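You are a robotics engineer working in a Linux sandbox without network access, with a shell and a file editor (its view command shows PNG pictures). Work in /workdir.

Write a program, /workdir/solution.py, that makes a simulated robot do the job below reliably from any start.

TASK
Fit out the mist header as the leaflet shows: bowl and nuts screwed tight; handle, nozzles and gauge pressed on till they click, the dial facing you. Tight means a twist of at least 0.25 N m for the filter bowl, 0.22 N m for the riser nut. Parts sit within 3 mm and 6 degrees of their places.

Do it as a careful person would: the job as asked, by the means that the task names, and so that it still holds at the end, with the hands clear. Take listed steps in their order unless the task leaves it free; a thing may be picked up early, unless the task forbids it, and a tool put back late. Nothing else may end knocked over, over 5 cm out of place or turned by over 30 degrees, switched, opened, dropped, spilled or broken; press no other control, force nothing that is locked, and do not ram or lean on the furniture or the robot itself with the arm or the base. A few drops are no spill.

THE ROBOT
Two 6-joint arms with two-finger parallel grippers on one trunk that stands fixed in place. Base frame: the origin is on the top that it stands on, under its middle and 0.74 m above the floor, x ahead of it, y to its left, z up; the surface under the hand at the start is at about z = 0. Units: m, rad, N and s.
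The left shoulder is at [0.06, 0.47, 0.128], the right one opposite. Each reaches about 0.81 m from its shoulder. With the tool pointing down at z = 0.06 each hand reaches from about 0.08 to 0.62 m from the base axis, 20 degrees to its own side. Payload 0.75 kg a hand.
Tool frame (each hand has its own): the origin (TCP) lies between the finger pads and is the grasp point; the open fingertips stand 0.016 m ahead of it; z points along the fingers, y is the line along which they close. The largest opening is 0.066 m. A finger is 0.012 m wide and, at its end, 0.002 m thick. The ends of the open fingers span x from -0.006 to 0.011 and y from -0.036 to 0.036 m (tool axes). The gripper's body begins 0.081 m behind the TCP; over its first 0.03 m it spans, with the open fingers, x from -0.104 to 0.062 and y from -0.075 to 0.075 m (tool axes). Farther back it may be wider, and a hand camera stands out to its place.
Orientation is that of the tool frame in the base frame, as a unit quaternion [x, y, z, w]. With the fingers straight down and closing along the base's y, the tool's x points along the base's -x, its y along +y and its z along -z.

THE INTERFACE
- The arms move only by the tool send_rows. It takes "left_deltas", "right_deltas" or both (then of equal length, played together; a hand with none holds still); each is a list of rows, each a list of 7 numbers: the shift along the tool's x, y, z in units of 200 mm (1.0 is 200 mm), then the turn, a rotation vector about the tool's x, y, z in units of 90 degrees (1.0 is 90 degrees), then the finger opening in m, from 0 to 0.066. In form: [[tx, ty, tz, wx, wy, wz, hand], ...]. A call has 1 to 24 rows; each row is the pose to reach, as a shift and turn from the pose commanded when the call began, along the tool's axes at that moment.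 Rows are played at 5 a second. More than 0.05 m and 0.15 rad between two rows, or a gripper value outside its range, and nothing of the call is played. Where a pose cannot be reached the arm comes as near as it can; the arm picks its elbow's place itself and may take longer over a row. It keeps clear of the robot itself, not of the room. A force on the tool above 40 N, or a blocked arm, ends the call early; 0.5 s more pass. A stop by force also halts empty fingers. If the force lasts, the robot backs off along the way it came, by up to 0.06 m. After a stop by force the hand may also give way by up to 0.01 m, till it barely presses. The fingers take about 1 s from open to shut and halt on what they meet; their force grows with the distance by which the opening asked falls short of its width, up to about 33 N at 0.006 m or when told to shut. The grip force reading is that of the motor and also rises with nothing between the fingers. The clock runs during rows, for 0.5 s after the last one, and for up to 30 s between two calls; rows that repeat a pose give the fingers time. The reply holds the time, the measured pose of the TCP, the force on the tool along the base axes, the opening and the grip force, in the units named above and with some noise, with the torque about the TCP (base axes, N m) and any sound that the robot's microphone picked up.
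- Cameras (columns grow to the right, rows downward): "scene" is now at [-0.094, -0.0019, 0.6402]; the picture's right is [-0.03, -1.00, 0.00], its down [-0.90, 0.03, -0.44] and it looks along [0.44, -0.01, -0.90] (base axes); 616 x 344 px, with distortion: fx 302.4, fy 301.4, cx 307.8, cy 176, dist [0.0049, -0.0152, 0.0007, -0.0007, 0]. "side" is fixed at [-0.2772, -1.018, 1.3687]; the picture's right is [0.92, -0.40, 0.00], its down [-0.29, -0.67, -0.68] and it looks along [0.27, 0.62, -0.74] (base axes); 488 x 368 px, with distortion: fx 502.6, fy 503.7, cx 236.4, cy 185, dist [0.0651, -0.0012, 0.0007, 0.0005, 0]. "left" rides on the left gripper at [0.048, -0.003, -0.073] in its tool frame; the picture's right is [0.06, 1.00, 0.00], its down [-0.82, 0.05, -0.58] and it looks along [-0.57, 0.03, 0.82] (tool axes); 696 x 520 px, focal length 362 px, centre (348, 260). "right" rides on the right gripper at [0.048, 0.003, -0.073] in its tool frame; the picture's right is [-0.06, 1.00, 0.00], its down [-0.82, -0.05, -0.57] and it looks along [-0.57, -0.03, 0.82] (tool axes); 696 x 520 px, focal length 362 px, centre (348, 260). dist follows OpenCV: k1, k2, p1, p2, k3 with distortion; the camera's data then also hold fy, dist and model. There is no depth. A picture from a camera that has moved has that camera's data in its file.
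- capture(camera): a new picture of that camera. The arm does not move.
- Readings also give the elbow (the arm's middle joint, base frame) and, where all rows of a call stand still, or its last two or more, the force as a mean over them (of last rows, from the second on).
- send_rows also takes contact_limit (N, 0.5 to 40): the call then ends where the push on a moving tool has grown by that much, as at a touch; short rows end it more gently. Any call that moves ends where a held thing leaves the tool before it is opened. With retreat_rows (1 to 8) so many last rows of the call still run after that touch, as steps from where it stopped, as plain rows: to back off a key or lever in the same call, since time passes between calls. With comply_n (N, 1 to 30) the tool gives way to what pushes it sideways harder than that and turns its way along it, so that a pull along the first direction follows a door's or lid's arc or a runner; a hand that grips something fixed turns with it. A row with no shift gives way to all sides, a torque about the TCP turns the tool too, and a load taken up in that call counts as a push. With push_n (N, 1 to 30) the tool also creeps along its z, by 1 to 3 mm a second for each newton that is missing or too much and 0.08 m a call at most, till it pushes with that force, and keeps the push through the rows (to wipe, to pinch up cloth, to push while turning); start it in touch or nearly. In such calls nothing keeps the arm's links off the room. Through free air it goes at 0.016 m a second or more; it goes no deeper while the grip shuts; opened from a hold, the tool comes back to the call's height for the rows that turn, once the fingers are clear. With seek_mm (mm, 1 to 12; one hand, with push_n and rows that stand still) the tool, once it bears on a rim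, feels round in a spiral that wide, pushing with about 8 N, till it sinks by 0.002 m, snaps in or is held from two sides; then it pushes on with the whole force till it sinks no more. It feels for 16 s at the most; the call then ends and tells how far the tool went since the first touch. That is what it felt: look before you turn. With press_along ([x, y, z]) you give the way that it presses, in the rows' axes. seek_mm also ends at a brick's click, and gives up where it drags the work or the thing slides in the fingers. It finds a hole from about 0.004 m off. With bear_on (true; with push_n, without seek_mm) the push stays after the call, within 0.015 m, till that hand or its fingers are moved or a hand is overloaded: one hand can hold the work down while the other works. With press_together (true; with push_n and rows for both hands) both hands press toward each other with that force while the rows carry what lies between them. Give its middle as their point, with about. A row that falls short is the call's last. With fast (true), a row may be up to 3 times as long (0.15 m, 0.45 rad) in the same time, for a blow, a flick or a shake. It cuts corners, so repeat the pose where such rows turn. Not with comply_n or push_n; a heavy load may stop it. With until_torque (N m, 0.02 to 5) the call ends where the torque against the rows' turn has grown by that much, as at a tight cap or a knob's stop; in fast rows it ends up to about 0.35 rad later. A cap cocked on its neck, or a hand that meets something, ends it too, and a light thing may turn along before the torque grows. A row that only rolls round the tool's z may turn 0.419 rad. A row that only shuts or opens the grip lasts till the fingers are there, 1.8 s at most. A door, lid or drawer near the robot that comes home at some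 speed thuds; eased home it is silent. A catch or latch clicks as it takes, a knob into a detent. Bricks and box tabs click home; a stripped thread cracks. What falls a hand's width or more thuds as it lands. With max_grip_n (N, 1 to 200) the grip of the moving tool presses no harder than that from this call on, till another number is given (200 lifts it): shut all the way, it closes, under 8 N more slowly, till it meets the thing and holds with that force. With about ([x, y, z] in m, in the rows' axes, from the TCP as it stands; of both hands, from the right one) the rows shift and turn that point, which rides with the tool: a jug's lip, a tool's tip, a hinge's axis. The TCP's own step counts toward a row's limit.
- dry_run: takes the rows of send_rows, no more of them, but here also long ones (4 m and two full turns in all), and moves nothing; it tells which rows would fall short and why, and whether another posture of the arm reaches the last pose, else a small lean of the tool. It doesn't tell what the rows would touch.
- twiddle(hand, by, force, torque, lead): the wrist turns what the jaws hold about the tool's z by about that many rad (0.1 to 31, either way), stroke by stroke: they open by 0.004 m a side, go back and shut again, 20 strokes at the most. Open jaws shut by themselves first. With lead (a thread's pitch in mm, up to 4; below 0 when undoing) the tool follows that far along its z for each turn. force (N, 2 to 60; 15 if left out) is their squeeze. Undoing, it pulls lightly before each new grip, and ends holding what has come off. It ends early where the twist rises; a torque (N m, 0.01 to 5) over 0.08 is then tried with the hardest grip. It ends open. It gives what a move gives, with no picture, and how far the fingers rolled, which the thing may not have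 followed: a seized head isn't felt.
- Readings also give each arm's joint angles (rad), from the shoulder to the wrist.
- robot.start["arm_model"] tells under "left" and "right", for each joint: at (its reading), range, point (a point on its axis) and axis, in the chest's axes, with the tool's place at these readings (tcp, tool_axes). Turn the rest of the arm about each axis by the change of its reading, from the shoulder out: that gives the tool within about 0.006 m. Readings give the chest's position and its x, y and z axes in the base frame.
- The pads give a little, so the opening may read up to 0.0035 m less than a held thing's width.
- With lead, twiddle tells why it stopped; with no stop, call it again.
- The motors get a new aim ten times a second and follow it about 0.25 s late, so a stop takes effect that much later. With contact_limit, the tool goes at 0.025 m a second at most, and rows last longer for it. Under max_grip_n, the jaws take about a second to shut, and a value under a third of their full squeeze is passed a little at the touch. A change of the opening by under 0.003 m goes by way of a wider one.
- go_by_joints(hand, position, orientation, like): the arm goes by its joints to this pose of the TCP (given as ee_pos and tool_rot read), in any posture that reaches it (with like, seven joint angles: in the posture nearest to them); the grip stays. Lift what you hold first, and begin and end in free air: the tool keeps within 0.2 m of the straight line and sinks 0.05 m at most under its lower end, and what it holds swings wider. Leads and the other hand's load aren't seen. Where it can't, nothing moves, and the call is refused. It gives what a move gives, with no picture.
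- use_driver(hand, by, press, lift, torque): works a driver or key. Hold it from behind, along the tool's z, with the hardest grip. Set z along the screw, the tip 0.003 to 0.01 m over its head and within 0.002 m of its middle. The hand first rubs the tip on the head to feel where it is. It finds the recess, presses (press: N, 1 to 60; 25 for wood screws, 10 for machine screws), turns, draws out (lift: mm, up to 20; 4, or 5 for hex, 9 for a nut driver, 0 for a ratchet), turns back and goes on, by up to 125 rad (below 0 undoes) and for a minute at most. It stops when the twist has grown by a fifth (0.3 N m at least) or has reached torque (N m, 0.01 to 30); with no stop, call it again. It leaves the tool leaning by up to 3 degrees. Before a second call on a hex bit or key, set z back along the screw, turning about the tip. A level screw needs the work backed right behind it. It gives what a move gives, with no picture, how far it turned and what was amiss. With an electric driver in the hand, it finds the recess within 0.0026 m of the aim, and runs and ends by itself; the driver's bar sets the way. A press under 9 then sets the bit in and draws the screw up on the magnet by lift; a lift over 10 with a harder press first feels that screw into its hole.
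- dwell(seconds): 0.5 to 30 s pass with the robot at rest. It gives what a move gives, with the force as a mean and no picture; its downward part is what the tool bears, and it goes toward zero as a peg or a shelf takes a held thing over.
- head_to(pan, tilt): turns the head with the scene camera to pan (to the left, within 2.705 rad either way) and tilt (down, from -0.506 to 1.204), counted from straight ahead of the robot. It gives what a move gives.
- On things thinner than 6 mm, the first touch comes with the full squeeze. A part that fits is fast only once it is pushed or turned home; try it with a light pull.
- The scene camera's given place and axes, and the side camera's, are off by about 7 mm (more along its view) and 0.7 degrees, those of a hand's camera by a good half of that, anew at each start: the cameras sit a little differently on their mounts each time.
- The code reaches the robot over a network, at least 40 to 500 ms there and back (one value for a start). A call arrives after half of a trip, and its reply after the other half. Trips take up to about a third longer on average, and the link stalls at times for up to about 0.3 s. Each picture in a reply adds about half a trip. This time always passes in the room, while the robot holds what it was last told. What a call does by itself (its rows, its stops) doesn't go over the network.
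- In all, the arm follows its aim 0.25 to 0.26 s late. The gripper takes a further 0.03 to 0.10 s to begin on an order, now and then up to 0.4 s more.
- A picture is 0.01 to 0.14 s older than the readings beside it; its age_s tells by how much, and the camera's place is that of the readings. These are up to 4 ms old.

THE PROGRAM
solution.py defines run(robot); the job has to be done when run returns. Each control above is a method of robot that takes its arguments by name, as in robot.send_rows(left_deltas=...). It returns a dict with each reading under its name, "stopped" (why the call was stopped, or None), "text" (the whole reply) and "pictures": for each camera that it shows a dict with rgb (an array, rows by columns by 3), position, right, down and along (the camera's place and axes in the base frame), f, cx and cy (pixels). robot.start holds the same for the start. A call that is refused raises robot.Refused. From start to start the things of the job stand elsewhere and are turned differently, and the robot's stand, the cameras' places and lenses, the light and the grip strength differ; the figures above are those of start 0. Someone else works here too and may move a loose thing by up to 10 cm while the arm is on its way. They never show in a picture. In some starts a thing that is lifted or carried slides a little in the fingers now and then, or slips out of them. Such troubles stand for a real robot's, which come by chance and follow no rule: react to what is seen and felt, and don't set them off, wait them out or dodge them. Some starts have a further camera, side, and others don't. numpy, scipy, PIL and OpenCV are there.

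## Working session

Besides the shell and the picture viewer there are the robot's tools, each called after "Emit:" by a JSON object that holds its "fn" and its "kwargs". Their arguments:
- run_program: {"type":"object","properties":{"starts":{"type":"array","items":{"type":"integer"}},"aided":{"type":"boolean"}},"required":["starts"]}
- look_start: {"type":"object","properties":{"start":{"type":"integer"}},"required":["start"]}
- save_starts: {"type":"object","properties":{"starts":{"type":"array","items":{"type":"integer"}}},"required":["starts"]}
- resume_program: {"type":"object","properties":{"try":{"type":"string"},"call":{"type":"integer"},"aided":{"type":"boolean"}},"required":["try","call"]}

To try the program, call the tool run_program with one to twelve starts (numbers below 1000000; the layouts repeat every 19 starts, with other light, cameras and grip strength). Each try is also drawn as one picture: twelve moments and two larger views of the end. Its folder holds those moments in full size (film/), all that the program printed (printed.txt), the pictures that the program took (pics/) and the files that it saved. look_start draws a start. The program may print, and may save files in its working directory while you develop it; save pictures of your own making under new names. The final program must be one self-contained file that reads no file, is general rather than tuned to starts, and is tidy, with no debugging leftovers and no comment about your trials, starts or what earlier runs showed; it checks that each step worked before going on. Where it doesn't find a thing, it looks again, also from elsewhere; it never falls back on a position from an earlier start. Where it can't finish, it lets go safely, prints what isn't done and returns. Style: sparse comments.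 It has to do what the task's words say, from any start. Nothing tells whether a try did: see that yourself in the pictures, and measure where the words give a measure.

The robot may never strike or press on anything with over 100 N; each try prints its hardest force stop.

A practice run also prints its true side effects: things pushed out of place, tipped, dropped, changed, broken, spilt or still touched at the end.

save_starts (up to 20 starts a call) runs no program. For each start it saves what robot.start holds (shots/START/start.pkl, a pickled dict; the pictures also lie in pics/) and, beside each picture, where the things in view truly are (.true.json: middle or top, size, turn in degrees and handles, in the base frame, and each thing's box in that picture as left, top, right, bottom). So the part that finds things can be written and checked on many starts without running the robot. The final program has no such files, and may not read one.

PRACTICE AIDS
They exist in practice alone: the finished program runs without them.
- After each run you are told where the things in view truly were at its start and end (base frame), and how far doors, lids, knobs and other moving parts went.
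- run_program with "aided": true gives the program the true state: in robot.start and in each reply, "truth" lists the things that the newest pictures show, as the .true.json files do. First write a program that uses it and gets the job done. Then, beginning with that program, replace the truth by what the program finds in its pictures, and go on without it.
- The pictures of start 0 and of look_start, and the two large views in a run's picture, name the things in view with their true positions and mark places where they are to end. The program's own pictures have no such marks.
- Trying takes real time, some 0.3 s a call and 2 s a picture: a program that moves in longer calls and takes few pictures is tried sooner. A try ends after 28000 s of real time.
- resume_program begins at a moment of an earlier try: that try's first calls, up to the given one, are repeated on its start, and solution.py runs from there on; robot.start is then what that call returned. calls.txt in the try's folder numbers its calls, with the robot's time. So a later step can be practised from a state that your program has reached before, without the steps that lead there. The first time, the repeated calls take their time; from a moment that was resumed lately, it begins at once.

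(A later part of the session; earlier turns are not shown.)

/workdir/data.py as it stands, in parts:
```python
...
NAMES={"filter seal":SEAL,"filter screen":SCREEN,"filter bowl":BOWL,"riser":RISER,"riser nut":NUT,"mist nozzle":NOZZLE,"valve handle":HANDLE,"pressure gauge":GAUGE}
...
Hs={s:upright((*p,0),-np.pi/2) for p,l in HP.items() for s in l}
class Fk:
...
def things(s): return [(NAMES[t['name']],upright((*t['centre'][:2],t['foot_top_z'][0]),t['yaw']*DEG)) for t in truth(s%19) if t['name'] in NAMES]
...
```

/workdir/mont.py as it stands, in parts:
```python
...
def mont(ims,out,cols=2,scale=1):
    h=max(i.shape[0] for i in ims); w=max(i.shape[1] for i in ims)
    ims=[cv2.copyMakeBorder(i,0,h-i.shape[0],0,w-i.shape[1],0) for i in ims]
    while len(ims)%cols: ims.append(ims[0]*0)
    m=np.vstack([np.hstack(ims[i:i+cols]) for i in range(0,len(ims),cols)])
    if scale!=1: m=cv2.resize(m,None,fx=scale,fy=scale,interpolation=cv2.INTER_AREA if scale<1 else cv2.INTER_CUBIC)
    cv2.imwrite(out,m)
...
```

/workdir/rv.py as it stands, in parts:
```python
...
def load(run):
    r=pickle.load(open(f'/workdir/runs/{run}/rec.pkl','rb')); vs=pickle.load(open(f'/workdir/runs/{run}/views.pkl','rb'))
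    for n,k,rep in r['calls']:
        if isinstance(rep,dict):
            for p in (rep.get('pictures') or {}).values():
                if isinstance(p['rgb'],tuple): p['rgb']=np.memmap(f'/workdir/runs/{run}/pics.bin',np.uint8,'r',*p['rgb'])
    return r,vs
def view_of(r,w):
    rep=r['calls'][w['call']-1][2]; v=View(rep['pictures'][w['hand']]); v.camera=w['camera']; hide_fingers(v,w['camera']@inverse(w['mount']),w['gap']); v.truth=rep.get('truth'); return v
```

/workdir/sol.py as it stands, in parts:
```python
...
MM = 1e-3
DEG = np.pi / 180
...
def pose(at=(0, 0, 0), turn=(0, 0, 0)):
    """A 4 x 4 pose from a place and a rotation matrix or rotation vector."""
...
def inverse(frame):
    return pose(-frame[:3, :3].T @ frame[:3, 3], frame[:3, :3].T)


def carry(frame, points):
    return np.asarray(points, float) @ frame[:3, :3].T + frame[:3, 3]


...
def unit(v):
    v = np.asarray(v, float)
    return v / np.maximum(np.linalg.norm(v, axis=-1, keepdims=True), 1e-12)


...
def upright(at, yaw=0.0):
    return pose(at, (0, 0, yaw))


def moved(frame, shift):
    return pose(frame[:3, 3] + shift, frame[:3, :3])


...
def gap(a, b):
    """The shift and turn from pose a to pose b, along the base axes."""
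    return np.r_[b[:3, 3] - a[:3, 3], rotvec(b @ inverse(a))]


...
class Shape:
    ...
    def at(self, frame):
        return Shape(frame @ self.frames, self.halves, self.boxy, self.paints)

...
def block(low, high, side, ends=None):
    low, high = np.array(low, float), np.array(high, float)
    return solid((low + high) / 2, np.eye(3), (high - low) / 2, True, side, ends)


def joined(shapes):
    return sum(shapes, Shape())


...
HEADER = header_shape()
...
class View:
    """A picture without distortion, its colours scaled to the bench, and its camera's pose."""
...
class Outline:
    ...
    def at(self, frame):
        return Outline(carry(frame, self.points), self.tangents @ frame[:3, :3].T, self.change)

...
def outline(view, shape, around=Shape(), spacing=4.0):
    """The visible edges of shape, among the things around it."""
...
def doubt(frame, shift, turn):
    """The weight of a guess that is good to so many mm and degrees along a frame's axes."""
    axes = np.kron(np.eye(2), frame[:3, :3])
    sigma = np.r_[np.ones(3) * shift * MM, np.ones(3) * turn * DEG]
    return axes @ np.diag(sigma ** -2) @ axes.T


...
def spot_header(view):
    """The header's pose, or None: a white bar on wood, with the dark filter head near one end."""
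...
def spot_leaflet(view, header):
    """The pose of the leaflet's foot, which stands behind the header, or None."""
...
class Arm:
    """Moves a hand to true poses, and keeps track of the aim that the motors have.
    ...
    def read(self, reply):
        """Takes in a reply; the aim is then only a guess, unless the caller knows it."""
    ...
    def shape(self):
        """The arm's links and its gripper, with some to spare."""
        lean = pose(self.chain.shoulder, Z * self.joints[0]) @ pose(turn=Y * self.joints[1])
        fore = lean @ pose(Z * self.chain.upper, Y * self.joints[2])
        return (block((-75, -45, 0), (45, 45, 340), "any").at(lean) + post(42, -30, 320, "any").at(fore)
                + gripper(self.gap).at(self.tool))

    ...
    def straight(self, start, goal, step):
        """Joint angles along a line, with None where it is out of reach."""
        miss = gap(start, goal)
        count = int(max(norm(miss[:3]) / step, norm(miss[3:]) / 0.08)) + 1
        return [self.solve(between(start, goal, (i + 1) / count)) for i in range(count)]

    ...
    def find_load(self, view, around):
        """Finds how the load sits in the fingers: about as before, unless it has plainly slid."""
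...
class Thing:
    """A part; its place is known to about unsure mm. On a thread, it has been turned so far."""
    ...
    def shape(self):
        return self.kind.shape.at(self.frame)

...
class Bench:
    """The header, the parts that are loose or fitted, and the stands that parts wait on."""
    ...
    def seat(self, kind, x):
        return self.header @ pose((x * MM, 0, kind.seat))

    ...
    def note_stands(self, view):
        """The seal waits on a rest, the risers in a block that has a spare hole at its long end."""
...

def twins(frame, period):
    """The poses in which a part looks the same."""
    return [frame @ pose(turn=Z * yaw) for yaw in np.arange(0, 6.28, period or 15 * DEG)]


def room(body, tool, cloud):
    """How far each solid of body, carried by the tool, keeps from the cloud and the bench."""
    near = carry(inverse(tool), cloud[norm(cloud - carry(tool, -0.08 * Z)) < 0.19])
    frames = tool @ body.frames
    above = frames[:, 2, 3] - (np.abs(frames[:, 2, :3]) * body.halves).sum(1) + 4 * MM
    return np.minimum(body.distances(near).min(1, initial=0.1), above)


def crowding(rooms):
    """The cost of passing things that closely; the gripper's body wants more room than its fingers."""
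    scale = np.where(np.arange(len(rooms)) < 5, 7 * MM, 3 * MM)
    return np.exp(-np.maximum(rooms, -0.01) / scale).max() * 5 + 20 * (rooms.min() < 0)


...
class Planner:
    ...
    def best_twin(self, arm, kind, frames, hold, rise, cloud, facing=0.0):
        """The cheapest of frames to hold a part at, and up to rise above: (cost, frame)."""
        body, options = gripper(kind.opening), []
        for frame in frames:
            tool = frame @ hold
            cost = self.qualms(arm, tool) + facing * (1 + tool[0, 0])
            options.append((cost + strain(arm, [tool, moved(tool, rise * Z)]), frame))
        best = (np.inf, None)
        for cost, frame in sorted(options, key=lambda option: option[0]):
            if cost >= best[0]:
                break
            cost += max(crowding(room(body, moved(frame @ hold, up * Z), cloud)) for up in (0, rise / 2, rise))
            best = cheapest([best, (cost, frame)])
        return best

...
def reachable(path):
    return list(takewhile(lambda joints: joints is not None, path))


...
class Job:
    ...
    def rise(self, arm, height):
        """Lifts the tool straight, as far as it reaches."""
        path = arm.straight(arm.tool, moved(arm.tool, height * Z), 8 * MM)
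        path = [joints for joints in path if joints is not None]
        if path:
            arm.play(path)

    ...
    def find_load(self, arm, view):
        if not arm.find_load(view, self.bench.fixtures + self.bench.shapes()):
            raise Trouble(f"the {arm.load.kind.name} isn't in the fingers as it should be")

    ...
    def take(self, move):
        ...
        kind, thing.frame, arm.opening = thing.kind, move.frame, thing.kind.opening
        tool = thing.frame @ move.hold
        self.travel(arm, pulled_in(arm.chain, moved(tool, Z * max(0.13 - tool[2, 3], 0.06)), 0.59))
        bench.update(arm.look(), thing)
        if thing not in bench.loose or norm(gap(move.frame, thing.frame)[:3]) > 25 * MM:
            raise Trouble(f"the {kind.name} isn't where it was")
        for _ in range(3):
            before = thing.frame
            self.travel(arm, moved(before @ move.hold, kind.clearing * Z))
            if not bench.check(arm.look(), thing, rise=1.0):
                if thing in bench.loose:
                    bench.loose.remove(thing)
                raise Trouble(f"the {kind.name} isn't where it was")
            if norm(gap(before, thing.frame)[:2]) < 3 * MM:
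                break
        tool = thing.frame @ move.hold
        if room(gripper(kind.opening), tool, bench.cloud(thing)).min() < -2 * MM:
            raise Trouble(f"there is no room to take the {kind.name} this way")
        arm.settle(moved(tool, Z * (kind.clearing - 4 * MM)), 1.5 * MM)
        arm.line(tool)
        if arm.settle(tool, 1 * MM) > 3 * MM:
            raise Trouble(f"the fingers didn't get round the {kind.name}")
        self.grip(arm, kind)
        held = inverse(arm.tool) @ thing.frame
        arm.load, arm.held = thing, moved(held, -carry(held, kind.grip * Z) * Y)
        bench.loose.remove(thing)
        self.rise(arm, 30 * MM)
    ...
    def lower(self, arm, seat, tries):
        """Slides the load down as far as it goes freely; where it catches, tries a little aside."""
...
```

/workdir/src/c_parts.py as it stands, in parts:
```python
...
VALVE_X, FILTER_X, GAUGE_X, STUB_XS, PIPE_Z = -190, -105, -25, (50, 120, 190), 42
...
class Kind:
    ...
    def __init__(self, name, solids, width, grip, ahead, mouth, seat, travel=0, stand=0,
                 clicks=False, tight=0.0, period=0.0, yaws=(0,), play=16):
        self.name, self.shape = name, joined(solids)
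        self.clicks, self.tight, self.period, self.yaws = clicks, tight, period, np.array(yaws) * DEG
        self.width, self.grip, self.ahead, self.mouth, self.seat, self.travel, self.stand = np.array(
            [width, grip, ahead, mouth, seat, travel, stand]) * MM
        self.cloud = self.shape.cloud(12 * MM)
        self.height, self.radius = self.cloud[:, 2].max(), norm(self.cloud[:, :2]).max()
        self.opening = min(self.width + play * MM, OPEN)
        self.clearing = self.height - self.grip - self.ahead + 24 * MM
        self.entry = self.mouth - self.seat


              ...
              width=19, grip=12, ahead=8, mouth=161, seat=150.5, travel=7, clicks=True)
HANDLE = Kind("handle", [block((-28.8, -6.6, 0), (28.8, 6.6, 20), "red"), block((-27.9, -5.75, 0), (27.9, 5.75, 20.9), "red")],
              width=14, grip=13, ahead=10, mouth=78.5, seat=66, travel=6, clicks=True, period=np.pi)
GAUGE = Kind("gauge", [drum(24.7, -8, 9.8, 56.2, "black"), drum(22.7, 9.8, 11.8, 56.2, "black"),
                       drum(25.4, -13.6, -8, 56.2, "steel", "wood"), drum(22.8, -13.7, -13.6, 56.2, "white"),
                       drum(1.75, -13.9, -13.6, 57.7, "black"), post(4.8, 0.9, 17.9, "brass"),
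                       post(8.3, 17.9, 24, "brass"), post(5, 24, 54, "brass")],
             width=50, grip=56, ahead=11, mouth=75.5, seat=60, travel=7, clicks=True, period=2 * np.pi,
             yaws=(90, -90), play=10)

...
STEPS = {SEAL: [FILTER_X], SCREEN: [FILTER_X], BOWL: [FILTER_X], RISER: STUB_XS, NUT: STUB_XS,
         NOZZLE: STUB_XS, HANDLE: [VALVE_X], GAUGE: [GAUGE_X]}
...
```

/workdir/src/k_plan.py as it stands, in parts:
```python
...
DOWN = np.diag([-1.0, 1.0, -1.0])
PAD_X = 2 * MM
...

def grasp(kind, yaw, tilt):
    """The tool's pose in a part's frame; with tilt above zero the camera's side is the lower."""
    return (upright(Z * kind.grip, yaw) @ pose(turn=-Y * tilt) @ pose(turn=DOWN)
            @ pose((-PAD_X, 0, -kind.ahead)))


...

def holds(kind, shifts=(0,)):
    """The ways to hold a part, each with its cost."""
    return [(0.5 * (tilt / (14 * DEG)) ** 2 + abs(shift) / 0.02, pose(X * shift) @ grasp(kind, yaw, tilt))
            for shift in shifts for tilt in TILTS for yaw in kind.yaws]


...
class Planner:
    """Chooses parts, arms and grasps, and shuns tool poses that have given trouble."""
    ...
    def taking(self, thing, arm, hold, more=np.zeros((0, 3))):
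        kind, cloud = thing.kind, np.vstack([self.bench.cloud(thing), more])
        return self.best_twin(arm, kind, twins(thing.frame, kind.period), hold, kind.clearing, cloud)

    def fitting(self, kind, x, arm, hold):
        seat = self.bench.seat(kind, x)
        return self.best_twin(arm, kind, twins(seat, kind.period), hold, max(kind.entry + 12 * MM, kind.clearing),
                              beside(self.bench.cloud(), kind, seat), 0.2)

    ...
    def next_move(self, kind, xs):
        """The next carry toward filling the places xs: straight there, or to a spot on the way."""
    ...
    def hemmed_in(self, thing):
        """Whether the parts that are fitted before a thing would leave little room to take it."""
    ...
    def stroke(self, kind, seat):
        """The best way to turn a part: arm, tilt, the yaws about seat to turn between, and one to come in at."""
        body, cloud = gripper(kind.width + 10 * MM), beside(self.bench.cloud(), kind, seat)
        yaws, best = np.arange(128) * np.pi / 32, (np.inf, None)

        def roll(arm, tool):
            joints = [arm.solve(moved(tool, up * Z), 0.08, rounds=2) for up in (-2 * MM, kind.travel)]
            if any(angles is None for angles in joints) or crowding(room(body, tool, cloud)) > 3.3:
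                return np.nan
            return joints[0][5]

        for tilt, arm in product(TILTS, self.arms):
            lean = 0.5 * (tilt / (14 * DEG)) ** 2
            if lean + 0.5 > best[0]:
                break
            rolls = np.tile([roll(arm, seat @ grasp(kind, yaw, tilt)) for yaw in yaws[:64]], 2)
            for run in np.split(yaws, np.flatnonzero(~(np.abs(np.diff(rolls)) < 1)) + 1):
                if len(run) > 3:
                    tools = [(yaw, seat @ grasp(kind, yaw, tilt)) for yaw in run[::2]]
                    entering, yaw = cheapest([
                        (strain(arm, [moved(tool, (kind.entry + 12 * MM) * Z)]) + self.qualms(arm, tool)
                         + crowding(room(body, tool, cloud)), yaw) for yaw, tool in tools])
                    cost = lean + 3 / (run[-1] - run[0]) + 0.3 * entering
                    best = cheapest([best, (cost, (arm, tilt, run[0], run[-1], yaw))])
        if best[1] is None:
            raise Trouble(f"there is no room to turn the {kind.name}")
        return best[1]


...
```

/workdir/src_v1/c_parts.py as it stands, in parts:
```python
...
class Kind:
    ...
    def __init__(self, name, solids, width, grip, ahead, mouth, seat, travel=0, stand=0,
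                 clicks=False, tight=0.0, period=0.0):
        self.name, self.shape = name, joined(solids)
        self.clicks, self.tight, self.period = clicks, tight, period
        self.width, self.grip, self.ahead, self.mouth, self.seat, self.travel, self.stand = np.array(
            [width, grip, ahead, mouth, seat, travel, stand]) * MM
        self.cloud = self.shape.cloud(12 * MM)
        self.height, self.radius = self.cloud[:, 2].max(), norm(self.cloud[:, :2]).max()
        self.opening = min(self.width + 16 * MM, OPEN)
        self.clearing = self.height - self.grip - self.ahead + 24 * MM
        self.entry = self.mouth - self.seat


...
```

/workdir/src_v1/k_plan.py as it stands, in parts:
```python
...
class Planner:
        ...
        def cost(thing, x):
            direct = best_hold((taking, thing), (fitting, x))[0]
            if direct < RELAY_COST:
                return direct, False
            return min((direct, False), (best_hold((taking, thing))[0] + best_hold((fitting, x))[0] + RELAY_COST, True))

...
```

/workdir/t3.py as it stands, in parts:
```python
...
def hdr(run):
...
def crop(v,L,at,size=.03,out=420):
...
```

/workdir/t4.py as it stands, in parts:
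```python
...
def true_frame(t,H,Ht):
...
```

```bash
cd /workdir && python3 - <<'E'
p='src/c_parts.py'; s=open(p).read()
s=s.replace('''[block((-28.8, -6.6, 0), (28.8, 6.6, 20), "red"), block((-27.9, -5.75, 0), (27.9, 5.75, 20.9), "red")],''',
'''[block((-x, -y, 0), (x, y, z), "red")
                         for x, y, z in ((28.8, 5.75, 20), (27.9, 6.6, 20), (27.9, 5.75, 20.9))],''')
s=s.replace('''period=2 * np.pi,
             yaws=(90, -90), play=10)''','''period=2 * np.pi, play=10)''')
s=s.replace("period=0.0, yaws=(0,), play=16)","period=0.0, play=16)")
s=s.replace("self.clicks, self.tight, self.period, self.yaws = clicks, tight, period, np.array(yaws) * DEG","self.clicks, self.tight, self.period = clicks, tight, period")
open(p,'w').write(s)
p='src/k_plan.py'; s=open(p).read()
s=s.replace('''def grasp(kind, yaw, tilt):
    """The tool's pose in a part's frame; with tilt above zero the camera's side is the lower."""
    return (upright(Z * kind.grip, yaw) @ pose(turn=-Y * tilt) @ pose(turn=DOWN)
            @ pose((-PAD_X, 0, -kind.ahead)))''','''def grasp(kind, yaw, tilt, roll=0.0):
    """The tool's pose in a part's frame; with tilt above zero the camera's side is the lower."""
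    return (upright(Z * kind.grip, yaw) @ pose(turn=X * roll) @ pose(turn=-Y * tilt)
            @ pose(turn=DOWN) @ pose((-PAD_X, 0, -kind.ahead)))''')
s=s.replace('''    """The ways to hold a part, each with its cost."""
    return [(0.5 * (tilt / (14 * DEG)) ** 2 + abs(shift) / 0.02, pose(X * shift) @ grasp(kind, yaw, tilt))
            for shift in shifts for tilt in TILTS for yaw in kind.yaws]''','''    """The ways to hold a part, with their costs. The gauge goes across its rim, its stem in view."""
    if kind is GAUGE:
        return [(leaning(tilt - 12 * DEG) + 0.6 * leaning(roll) + 0.3 * (yaw < 0), grasp(kind, yaw, tilt, roll))
                for yaw, tilt, roll in product((np.pi / 2, -np.pi / 2), TILTS, TILTS)]
    return [(leaning(tilt) + abs(shift) / 0.02, pose(X * shift) @ grasp(kind, 0, tilt))
            for shift, tilt in product(shifts, TILTS)]''')
s=s.replace('''def holds(kind,''','''def leaning(angle):
    return 0.5 * (angle / (14 * DEG)) ** 2


def holds(kind,''')
s=s.replace("lean = 0.5 * (tilt / (14 * DEG)) ** 2","lean = leaning(tilt)")
open(p,'w').write(s)
E
python3 build.py; cat t3.py | head -40; cat data.py | head -40; cat > t10.py <<'E'
from data import *
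import sys,time
for s in map(int,sys.argv[1:]):
    t0=time.time(); st=pickle.load(open(f'shots/{s}/start.pkl','rb')); arms=[Arm(Fk(st),h) for h in('left','right')]; H=Hs[s]; K=GAUGE
    v=View(st['pictures']['scene']); H2=spot_header(v); B=Bench(H,H@inverse(H2)@spot_leaflet(v,H2)); P=Planner(B,arms); B.loose=[Thing(k,f) for k,f in things(s)]
    v.camera=H@inverse(H2)@v.camera; B.note_stands(v); g=[t for t in B.loose if t.kind is K][0]; o='%d: gauge %s hem %s '%(s,(g.frame[:2,3]/MM).round(),P.hemmed_in(g))
    for k,xs in STEPS.items():
        if k is K: break
        B.loose=[t for t in B.loose if t.kind is not k]; B.fitted+=[Thing(k,B.seat(k,x)) for x in xs]
    for i in range(3):
        try: m=P.next_move(K,[GAUGE_X])
        except Trouble as e: o+=str(e); break
        z=m.hold[:3,2]; o+='| %s face%d tilt%.0f roll%.0f take%.1f'%(m.arm.hand,m.hold[1,0]<0,np.arcsin(z[1]*-np.sign(m.hold[1,0]))/DEG,np.arctan2(z[0],-z[2])/DEG,P.taking(m.thing,m.arm,m.hold)[0])
        if m.x is not None: o+=' fit%.1f'%P.fitting(K,m.x,m.arm,m.hold)[0]; break
        m.thing.frame=m.spot; o+=' >R%s '%(m.spot[:2,3]/MM).round()
    print(o,round(time.time()-t0),flush=True)
E
python3 t10.py $(seq 0 18)
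```

```text
from rv import *
import sys,re
def hdr(run):
    H=[l for l in open(f'runs/{run}/log.txt') if ' header ' in l][0]; h=np.array(re.findall(r'-?\d+\.\d*',H.split('header')[1]),float); return pose(h[:3]*MM,h[3:]*DEG)
def crop(v,L,at,size=.03,out=420):
    c=v.project(at); s=size*v.f/norm(at-v.eye); k=out/2/s
    im=draw(v,L,k); x,y=((c+.5)*k).astype(int); im=cv2.copyMakeBorder(im,out,out,out,out,0); return im[y+out//2:y+out//2+out,x+out//2:x+out//2+out]
if __name__=='__main__':
  ims=[]
  for run in ('016_start10','016_start2'):
    r,vs=load(run); H=hdr(run); at=carry(H,(GAUGE_X*MM,0,.07))
    c=[]
    for w in vs:
        d=norm(w['camera'][:3,3]-at)
        if d<.2:
            v=view_of(r,w)
            if v.shows(v.project(at),20): c.append((d,w['call'],v))
    c.sort(key=lambda c:c[0])
    for d,n,v in c[:6]: ims.append(lab(crop(v,[outline(v,HEADER.at(H),spacing=2)],at,.022),n))
  mont(ims,'view/a.png',4)
import pickle
from sol import *
from truth import truth
NAMES={"filter seal":SEAL,"filter screen":SCREEN,"filter bowl":BOWL,"riser":RISER,"riser nut":NUT,"mist nozzle":NOZZLE,"valve handle":HANDLE,"pressure gauge":GAUGE}
HP={(.34,.10):(0,1,4),(.39,0):(2,),(.44,.15):(3,11),(.39,-.05):(5,12),(.29,.05):(6,),(.29,.10):(7,17),(.34,.05):(8,),(.44,0):(9,14),(.39,.05):(10,16,18),(.39,.15):(13,),(.34,0):(15,)}
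Hs={s:upright((*p,0),-np.pi/2) for p,l in HP.items() for s in l}
class Fk:
    def __init__(s,st): s.start=st

np.set_printoptions(linewidth=200,suppress=True,precision=2)
def things(s): return [(NAMES[t['name']],upright((*t['centre'][:2],t['foot_top_z'][0]),t['yaw']*DEG)) for t in truth(s%19) if t['name'] in NAMES]
def scene_views():
    out=[]
    for s in range(19):
        st=pickle.load(open(f'/workdir/shots/{s}/start.pkl','rb')); out.append((s,st['pictures']['scene'],joined(Arm(Fk(st),h).shape for h in('left','right'))))
    for s in (4,9,11,14):
        out+=[(s,p,Shape()) for p in pickle.load(open(f'/workdir/runs/005_start{s}/rec.pkl','rb'))['shots'] if p['cam']=='scene']
    for s,p,arms in out:
        v=View(p); v.free=uncovered(v,arms)>0; H=spot_header(v)
        if H is None: print('NO HEADER',s); continue
        if norm(gap(H,Hs[s])[:3])>.012: print('header off',s,gap(H,Hs[s])*1e3)
        v.camera=Hs[s]@inverse(H)@v.camera
        yield s,v
def hand_views(step=1):
    for x in pickle.load(open('/workdir/partviews.pkl','rb'))[::step]:
        v=View(x['pic']); v.camera=x['tool']@x['M']; hide_fingers(v,x['tool'],.066); yield x['st'],v
0: gauge [ 64. -96.] hem False | left face0 tilt7 roll0 take0.1 fit1.8 4
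1: gauge [509. -93.] hem False | right face1 tilt7 roll-14 take0.2 >R[228. -16.] | left face1 tilt14 roll0 take0.1 fit1.3 11
2: gauge [180. -88.] hem False | right face1 tilt28 roll0 take0.2 fit1.4 4
3: gauge [289. 280.] hem False | left face1 tilt7 roll0 take0.1 fit1.3 4
4: gauge [406. 146.] hem False | left face1 tilt14 roll0 take0.3 fit1.3 4
5: gauge [138.   8.] hem False | right face1 tilt14 roll0 take0.2 fit1.4 4
6: gauge [ 28. 185.] hem False | left face1 tilt14 roll0 take0.1 fit1.3 4
7: gauge [   5. -118.] hem False | left face1 tilt14 roll0 take0.9 fit1.3 4
8: gauge [434. -53.] hem False | right face0 tilt7 roll0 take0.3 >R[132. -64.] | left face1 tilt14 roll0 take0.0 fit1.3 11
9: gauge [146. -49.] hem False | left face1 tilt21 roll0 take0.6 fit1.4 4
10: gauge [461. 141.] hem False | left face1 tilt14 roll0 take0.2 fit1.3 5
11: gauge [152.  81.] hem False | left face1 tilt14 roll0 take0.1 fit1.3 4
12: gauge [ 478. -299.] hem False | right face1 tilt7 roll0 take0.5 fit1.5 4
13: gauge [334. 271.] hem False | left face0 tilt28 roll0 take4.6 fit1.7 11
14: gauge [ 206. -215.] hem False | right face1 tilt7 roll0 take0.1 >R[180. -16.] | left face1 tilt21 roll0 take0.1 fit1.4 8
15: gauge [424.  22.] hem False | left face0 tilt7 roll0 take1.9 fit2.0 8
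16: gauge [334. 214.] hem False | left face1 tilt7 roll-14 take0.5 >R[204. 224.] | left face1 tilt14 roll0 take0.1 fit1.3 12
17: gauge [206.   2.] hem False | left face1 tilt0 roll0 take0.6 fit1.3 9
18: gauge [477. -70.] hem False | right face1 tilt21 roll-7 take0.5 >R[180.   8.] | left face1 tilt14 roll0 take0.1 fit1.3 11
```

```bash
cd /workdir && python3 - <<'E'
p='src/k_plan.py'; s=open(p).read()
s=s.replace('''def twins(frame''','''def backed(tool, distance):
    """The tool's pose so far up, along the fingers' pads."""
    return moved(tool, distance * unit(Z - tool[2, 1] * tool[:3, 1]))


def twins(frame''')
s=s.replace('''            cost += max(crowding(room(body, moved(frame @ hold, up * Z), cloud)) for up in (0, rise / 2, rise))
''','''            tool = frame @ hold
            cost += max(crowding(room(body, passed, cloud))
                        for passed in (tool, backed(tool, rise / 2), backed(tool, rise), moved(tool, rise * Z)))
''')
open(p,'w').write(s)
p='src/l_job.py'; s=open(p).read()
s=s.replace("moved(before @ move.hold, kind.clearing * Z)","backed(before @ move.hold, kind.clearing)")
s=s.replace("moved(tool, Z * (kind.clearing - 4 * MM))","backed(tool, kind.clearing - 4 * MM)")
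s=s.replace('''        path = arm.straight(arm.tool, moved(arm.tool, height * Z), 8 * MM)
        path = [joints for joints in path if joints is not None]
''','''        goal = moved(arm.tool, height * Z) if arm.load else backed(arm.tool, height)
        path = reachable(arm.straight(arm.tool, goal, 8 * MM))
''')
open(p,'w').write(s)
E
python3 build.py; cat rv.py | head -30; cat > t11.py <<'E'
from t4 import *
import sol
kind=globals()[sys.argv[1]]; fits=[]; f0=sol.fit
def fit(*a,**k): r=f0(*a,**k); fits.append(r); return r
sol.fit=fit
for run in sys.argv[2:]:
    r,vs=load(run); H=hdr(run); Ht=Hs[int(run.split('start')[1])%19]; last=None; print(run)
    class A(Arm):
        def __init__(s): pass
        tool=None
    a=A(); a.load=Thing(kind,None)
    for w in vs:
        if w['load']!=kind.name: last=None; continue
        if last is None: a.held=w['held']; print('  new')
        last=w; v=view_of(r,w); a.tool=w['camera']@inverse(w['mount']); before=a.held
        tr=r['calls'][w['call']-1][2].get('truth') or []
        ar=HEADER.at(H)+joined(NAMES[u['name']].shape.at(true_frame(u,H,Ht)) for u in tr if u['name'] in NAMES and NAMES[u['name']] is not kind)
        ok=a.find_load(v,ar); f=a.tool@a.held; t=[u for u in tr if NAMES.get(u['name']) is kind]
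        g=gap(before,a.held); up=f[:3,2]
        print('   %d %s %s'%(w['call'],ok,' '.join('%.2f/%d'%(x.share,x.count) for x in fits[-2:])),g[:3]/MM,g[3:]/DEG,'tilt %.1f'%(np.arccos(up[2])/DEG),'true',t and (t[0]['tilt'],(carry(Ht@inverse(H)@f,Z*(.0405 if kind is GAUGE else .01))-t[0]['centre'])/MM))
E
python3 t11.py GAUGE 018_start50 018_start52 018_start40 018_start44| cut -c1-150
```

```text
"""recorded views of a run"""
from data import *
from viz import *
def load(run):
    r=pickle.load(open(f'/workdir/runs/{run}/rec.pkl','rb')); vs=pickle.load(open(f'/workdir/runs/{run}/views.pkl','rb'))
    for n,k,rep in r['calls']:
        if isinstance(rep,dict):
            for p in (rep.get('pictures') or {}).values():
                if isinstance(p['rgb'],tuple): p['rgb']=np.memmap(f'/workdir/runs/{run}/pics.bin',np.uint8,'r',*p['rgb'])
    return r,vs
def view_of(r,w):
    rep=r['calls'][w['call']-1][2]; v=View(rep['pictures'][w['hand']]); v.camera=w['camera']; hide_fingers(v,w['camera']@inverse(w['mount']),w['gap']); v.truth=rep.get('truth'); return v
018_start50
  new
   78 True 0.87/279 0.88/283 [1.69 0.09 0.3 ] [-0.15  1.06 -0.26] tilt 1.2 true (1, array([ 0.36,  1.44, -1.21]))
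   82 True 0.07/22 0.94/278 [-5.2   0.01 -5.24] [ 0.05 -3.98  0.18] tilt 2.7 true (2, array([1.1 , 0.49, 0.09]))
   88 True 0.85/250 0.85/250 [ 0.02  0.   -0.11] [-0.   -0.1  -0.03] tilt 1.0 true (2, array([ 0.58,  0.32, -1.31]))
  new
   106 True 0.49/185 0.47/179 [0.14 0.05 0.71] [-0.05 -0.31  0.24] tilt 0.1 true (0, array([0.09, 0.64, 0.77]))
   111 True 0.47/175 0.44/162 [-0.59 -0.05  1.13] [ 0.02 -0.68 -0.09] tilt 1.8 true (5, array([ 0.12, -1.1 ,  2.37]))
   113 True 0.47/178 0.43/162 [-0.01  0.01  0.11] [ 0.01  0.06 -0.02] tilt 2.0 true (5, array([ 0.32, -1.41,  0.75]))
   131 True 0.47/173 0.47/168 [-0.02 -0.    0.02] [-0.   -0.01  0.01] tilt 2.0 true (6, array([ 0.83, -1.66,  1.81]))
   133 True 0.47/175 0.43/161 [0.   0.   0.06] [-0.    0.04  0.  ] tilt 1.9 true (6, array([ 0.67, -1.41,  1.72]))
   157 True 0.45/150 0.50/162 [-0.58  0.02  0.12] [ 0.01 -0.43 -0.03] tilt 2.2 true (6, array([ 0.54, -1.74,  1.19]))
   159 True 0.44/149 0.45/149 [ 0.09 -0.04  0.4 ] [ 0.    0.28 -0.02] tilt 1.9 true (6, array([ 0.02, -1.11,  1.  ]))
   182 True 0.50/164 0.49/160 [-0.41 -0.43  0.33] [ 0.09 -0.36 -0.34] tilt 2.1 true (6, array([ 0.16, -0.85,  0.64]))
   184 True 0.52/169 0.47/152 [0.04 0.08 0.16] [ 0.01  0.11 -0.05] tilt 1.7 true (6, array([ 0.65, -1.28,  0.02]))
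   207 False 0.39/128 0.43/141 [0. 0. 0.] [0. 0. 0.] tilt 1.2 true (6, array([-1.8 ,  0.33,  1.8 ]))
018_start52
  new
   100 True 0.94/267 0.94/266 [ 0.83  0.02 -1.66] [-0.    0.02 -0.22] tilt 0.1 true (1, array([0.  , 0.72, 0.81]))
   103 True 0.94/266 0.94/266 [ 0.16  0.01 -0.07] [-0.    0.1  -0.03] tilt 0.3 true (1, array([0.7 , 1.21, 1.11]))
   109 True 0.90/256 0.90/256 [ 0.01 -0.02 -0.02] [ 0.   -0.    0.02] tilt 0.3 true (1, array([1.42, 0.74, 0.88]))
  new
   131 True 0.67/279 0.67/282 [ 1.01  0.29 -1.54] [-0.26  0.09  0.18] tilt 0.4 true (1, array([-0.01,  1.44, -0.16]))
   137 True 0.86/355 0.86/356 [-0.1   0.01  0.03] [-0.01 -0.07  0.04] tilt 1.0 true (1, array([1.87, 1.71, 0.69]))
  new
   155 True 0.89/362 0.91/367 [ 1.28 -0.61 -1.1 ] [ 0.49 -0.12 -0.17] tilt 0.4 true (0, array([1.81, 1.73, 0.61]))
   159 True 0.85/330 0.85/330 [ 0.17 -0.26  0.04] [ 0.29 -0.01 -0.09] tilt 1.2 true (1, array([-0.05,  0.04,  0.48]))
   165 True 0.91/376 0.92/376 [ 0.06 -0.25  0.01] [ 0.19 -0.08 -0.12] tilt 4.0 true (4, array([1.  , 1.17, 0.42]))
018_start40
  new
   97 True 0.49/187 0.47/180 [ 0.61 -0.06  0.18] [ 0.01 -0.    0.1 ] tilt 0.3 true (0, array([-1.06,  1.07, -0.76]))
   101 True 0.44/164 0.53/200 [ 0.14 -0.67  0.78] [ 0.34  0.5  -0.6 ] tilt 0.4 true (1, array([ 0.84, -0.03,  0.24]))
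   103 True 0.52/197 0.53/199 [-0.01 -0.04  0.02] [ 0.01  0.   -0.07] tilt 0.8 true (1, array([0.67, 0.21, 0.  ]))
018_start44
  new
   76 True 0.97/273 0.97/273 [-0.01 -0.05  0.43] [ 0.    0.22 -0.01] tilt 0.4 true (0, array([-0.36, -0.32,  1.45]))
   79 True 0.97/364 0.97/364 [ 0.07 -0.   -0.  ] [-0.    0.04  0.01] tilt 0.8 true (1, array([0.35, 0.56, 0.49]))
   81 True 0.96/344 0.96/344 [-0.   -0.    0.01] [-0.  0.  0.] tilt 1.2 true (2, array([0.4 , 0.53, 0.23]))
```

```bash
cd /workdir && sed -n '/MOVE gauge/,$p' runs/018_start52/log.txt | cut -c1-210 | sed -n 1,60p; cat > t12.py <<'E'
from t4 import *
ims=[]
for a in sys.argv[2:]:
    run,n=a.split(':'); r,vs=load(run); w=[w for w in vs if w['call']==int(n)][0]; v=view_of(r,w); kind=globals()[sys.argv[1]]
    f=w['camera']@inverse(w['mount'])@w['held']; x=fit(v,lambda fr:outline(v,kind.shape.at(fr),spacing=3),f,doubt(f,2,2),search=10)
    ims.append(lab(crop(v,[outline(v,kind.shape.at(x.frame),spacing=3)],carry(f,Z*kind.height*.6),.045,600),a+' %.2f'%x.share))
mont(ims,'view/a.png',2)
E
python3 t12.py GAUGE 018_start50:111 018_start40:101 018_start44:79 018_start52:165
```

```text
[85 159] === MOVE gauge right x None from [ 207.9 -221.9   -0. ] to [228.   8.   0.] tilt -0 yaw -110
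[95 183] check gauge True kept 0.66/207 [ 0.3  0.8 -1.7  0.   0.  -0. ] [ 210.2 -220.    -1.7]
[96 184]   settle [-0.6 -1.2  5.5] > [-0.1 -0.1 -1.1] 1 elbow 1.95
[100 190] load True 0.50/171 0.51/180 [-0.2 -0.3 -0.7 -0.  -0.   0.1] gap 47.9 TRUE [ 206. -216.] z29 tilt1 yaw-19.0 is [ 210.1 -220.5   28.3]
[103 196] load False 0.38/134 0.40/141 [0. 0. 0. 0. 0. 0.] gap 47.9 TRUE [223.  12.] z12 tilt1 yaw-89.0 is [229.4   6.7  11.5]
[103 196] !!! TROUBLE the gauge isn't in the fingers as it should be
[109 210] load True 0.54/189 0.53/185 [ 0.3  0.2  0.4 -0.   0.8 -0.2] gap 47.9 TRUE [224.  12.] z13 tilt1 yaw90.0 is [229.3   6.7  12.9]
[111 214]   down [-0.9 -0.6  2.2] foot -0.8 [0.5 3.7 4.4]
[112 215]   down [-1.  -0.8  5.2] foot -0.8 [-2.4 -2.1  9.3]
[116 220] === MOVE gauge left x -25 from [227.1   6.4  -0.4] to False tilt 21 yaw -0
[126 247] check gauge True kept 0.50/205 [ 0.1  0.  -1.   0.   0.   0.4] [224.2   7.3  -1.8]
[127 248]   settle [2.8 2.  2.5] > [-0.5 -0.5  1. ] 1 elbow 0.94
[131 254] load True 0.30/120 0.53/213 [-1.1  0.3 -1.8 -0.3 -0.8  0.2] gap 48.2 TRUE [222.  12.] z30 tilt1 yaw90.0 is [224.9   7.2  30.4]
[131 254] !!! TROUBLE the gauge can't be put on as it is held
[137 267] load True 0.48/215 0.54/242 [ 0.5 -0.1  0.7 -0.   1.2  0. ] gap 48.2 TRUE [268. 326.] z12 tilt1 yaw150.0 is [275.7 320.7  13.4]
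[139 271]   down [-0.2 -2.4  2.4] foot -0.6 [-1.9  1.1 13.1]
[140 272]   down [ 0.7 -3.   3.9] foot -2.1 [-2.2 -1.9 14.5]
[144 276] === MOVE gauge left x -25 from [275.5 320.7  -0.1] to False tilt 21 yaw 60
[150 284] check gauge True kept 0.49/202 [ 0.2 -0.3  0.5  0.   0.   0. ] [275.7 320.3   0.1]
[152 288]   settle [ 0.5  1.3 -0.5] > [-0.4 -0.4 -0.3] 1 elbow 2.16
[155 291] load True 0.49/222 0.50/227 [ 0.1 -0.4 -0.3  0.2  0.8 -0.1] gap 48.7 TRUE [268. 327.] z29 tilt0 yaw150.0 is [275.4 321.3  28.8]
[159 305] self True 0.88/399 [ 0.1  0.3  0.5 -0.  -0.1  0.1]
[159 305] load True 0.31/98 0.46/141 [-3.6 -0.7 -1.1  0.9 -4.8 -0.2] gap 48.4 TRUE [438.  23.] z86 tilt1 yaw-90.0 is [447.8  14.9  88.2]
[159 305] !!! TROUBLE the gauge can't be put on as it is held
[165 321] load True 0.44/196 0.50/227 [ 1.3  0.2  0.3 -0.1  1.2  0.2] gap 48.7 TRUE [267. 323.] z11 tilt4 yaw-29.0 is [274.6 318.6  13.2]
[167 324]   down [0.6 0.3 4.1] foot 1.0 [-0.9  1.2 14.3]
[171 328] check gauge False GONE 0.07/28 [0. 0. 0. 0. 0. 0.] [276. 320.   0.]
[171 328] !!! TROUBLE the gauge didn't stay where it was set down
[190 370] check nozzle False kept 0.22/9 [0. 0. 0. 0. 0. 0.] [ 386.4 -120.4   -0. ]
[225 456] !!! TROUBLE no gauge was found
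[240 487] check nozzle False kept 0.66/75 [0. 0. 0. 0. 0. 0.] [523.5 -14.6  -0.1]
[245 502] check nozzle False kept 0.43/18 [0. 0. 0. 0. 0. 0.] [ 386.5 -119.1   -0. ]
[280 590] !!! TROUBLE no gauge was found
[300 636] check nozzle False kept 0.29/12 [0. 0. 0. 0. 0. 0.] [ 386.3 -119.7   -0. ]
[335 724] !!! TROUBLE no gauge was found
[350 755] check nozzle False kept 0.72/86 [0. 0. 0. 0. 0. 0.] [522.9 -15.   -0.1]
[355 769] check nozzle False kept 0.24/10 [0. 0. 0. 0. 0. 0.] [ 386.2 -120.1   -0.1]
[390 857] !!! TROUBLE no gauge was found
[390 857] cpu 85.576664808 mem 235 wall {'go_by_joints': 172, 'send_rows': 890, 'head_to': 38, 'capture': 136}
```

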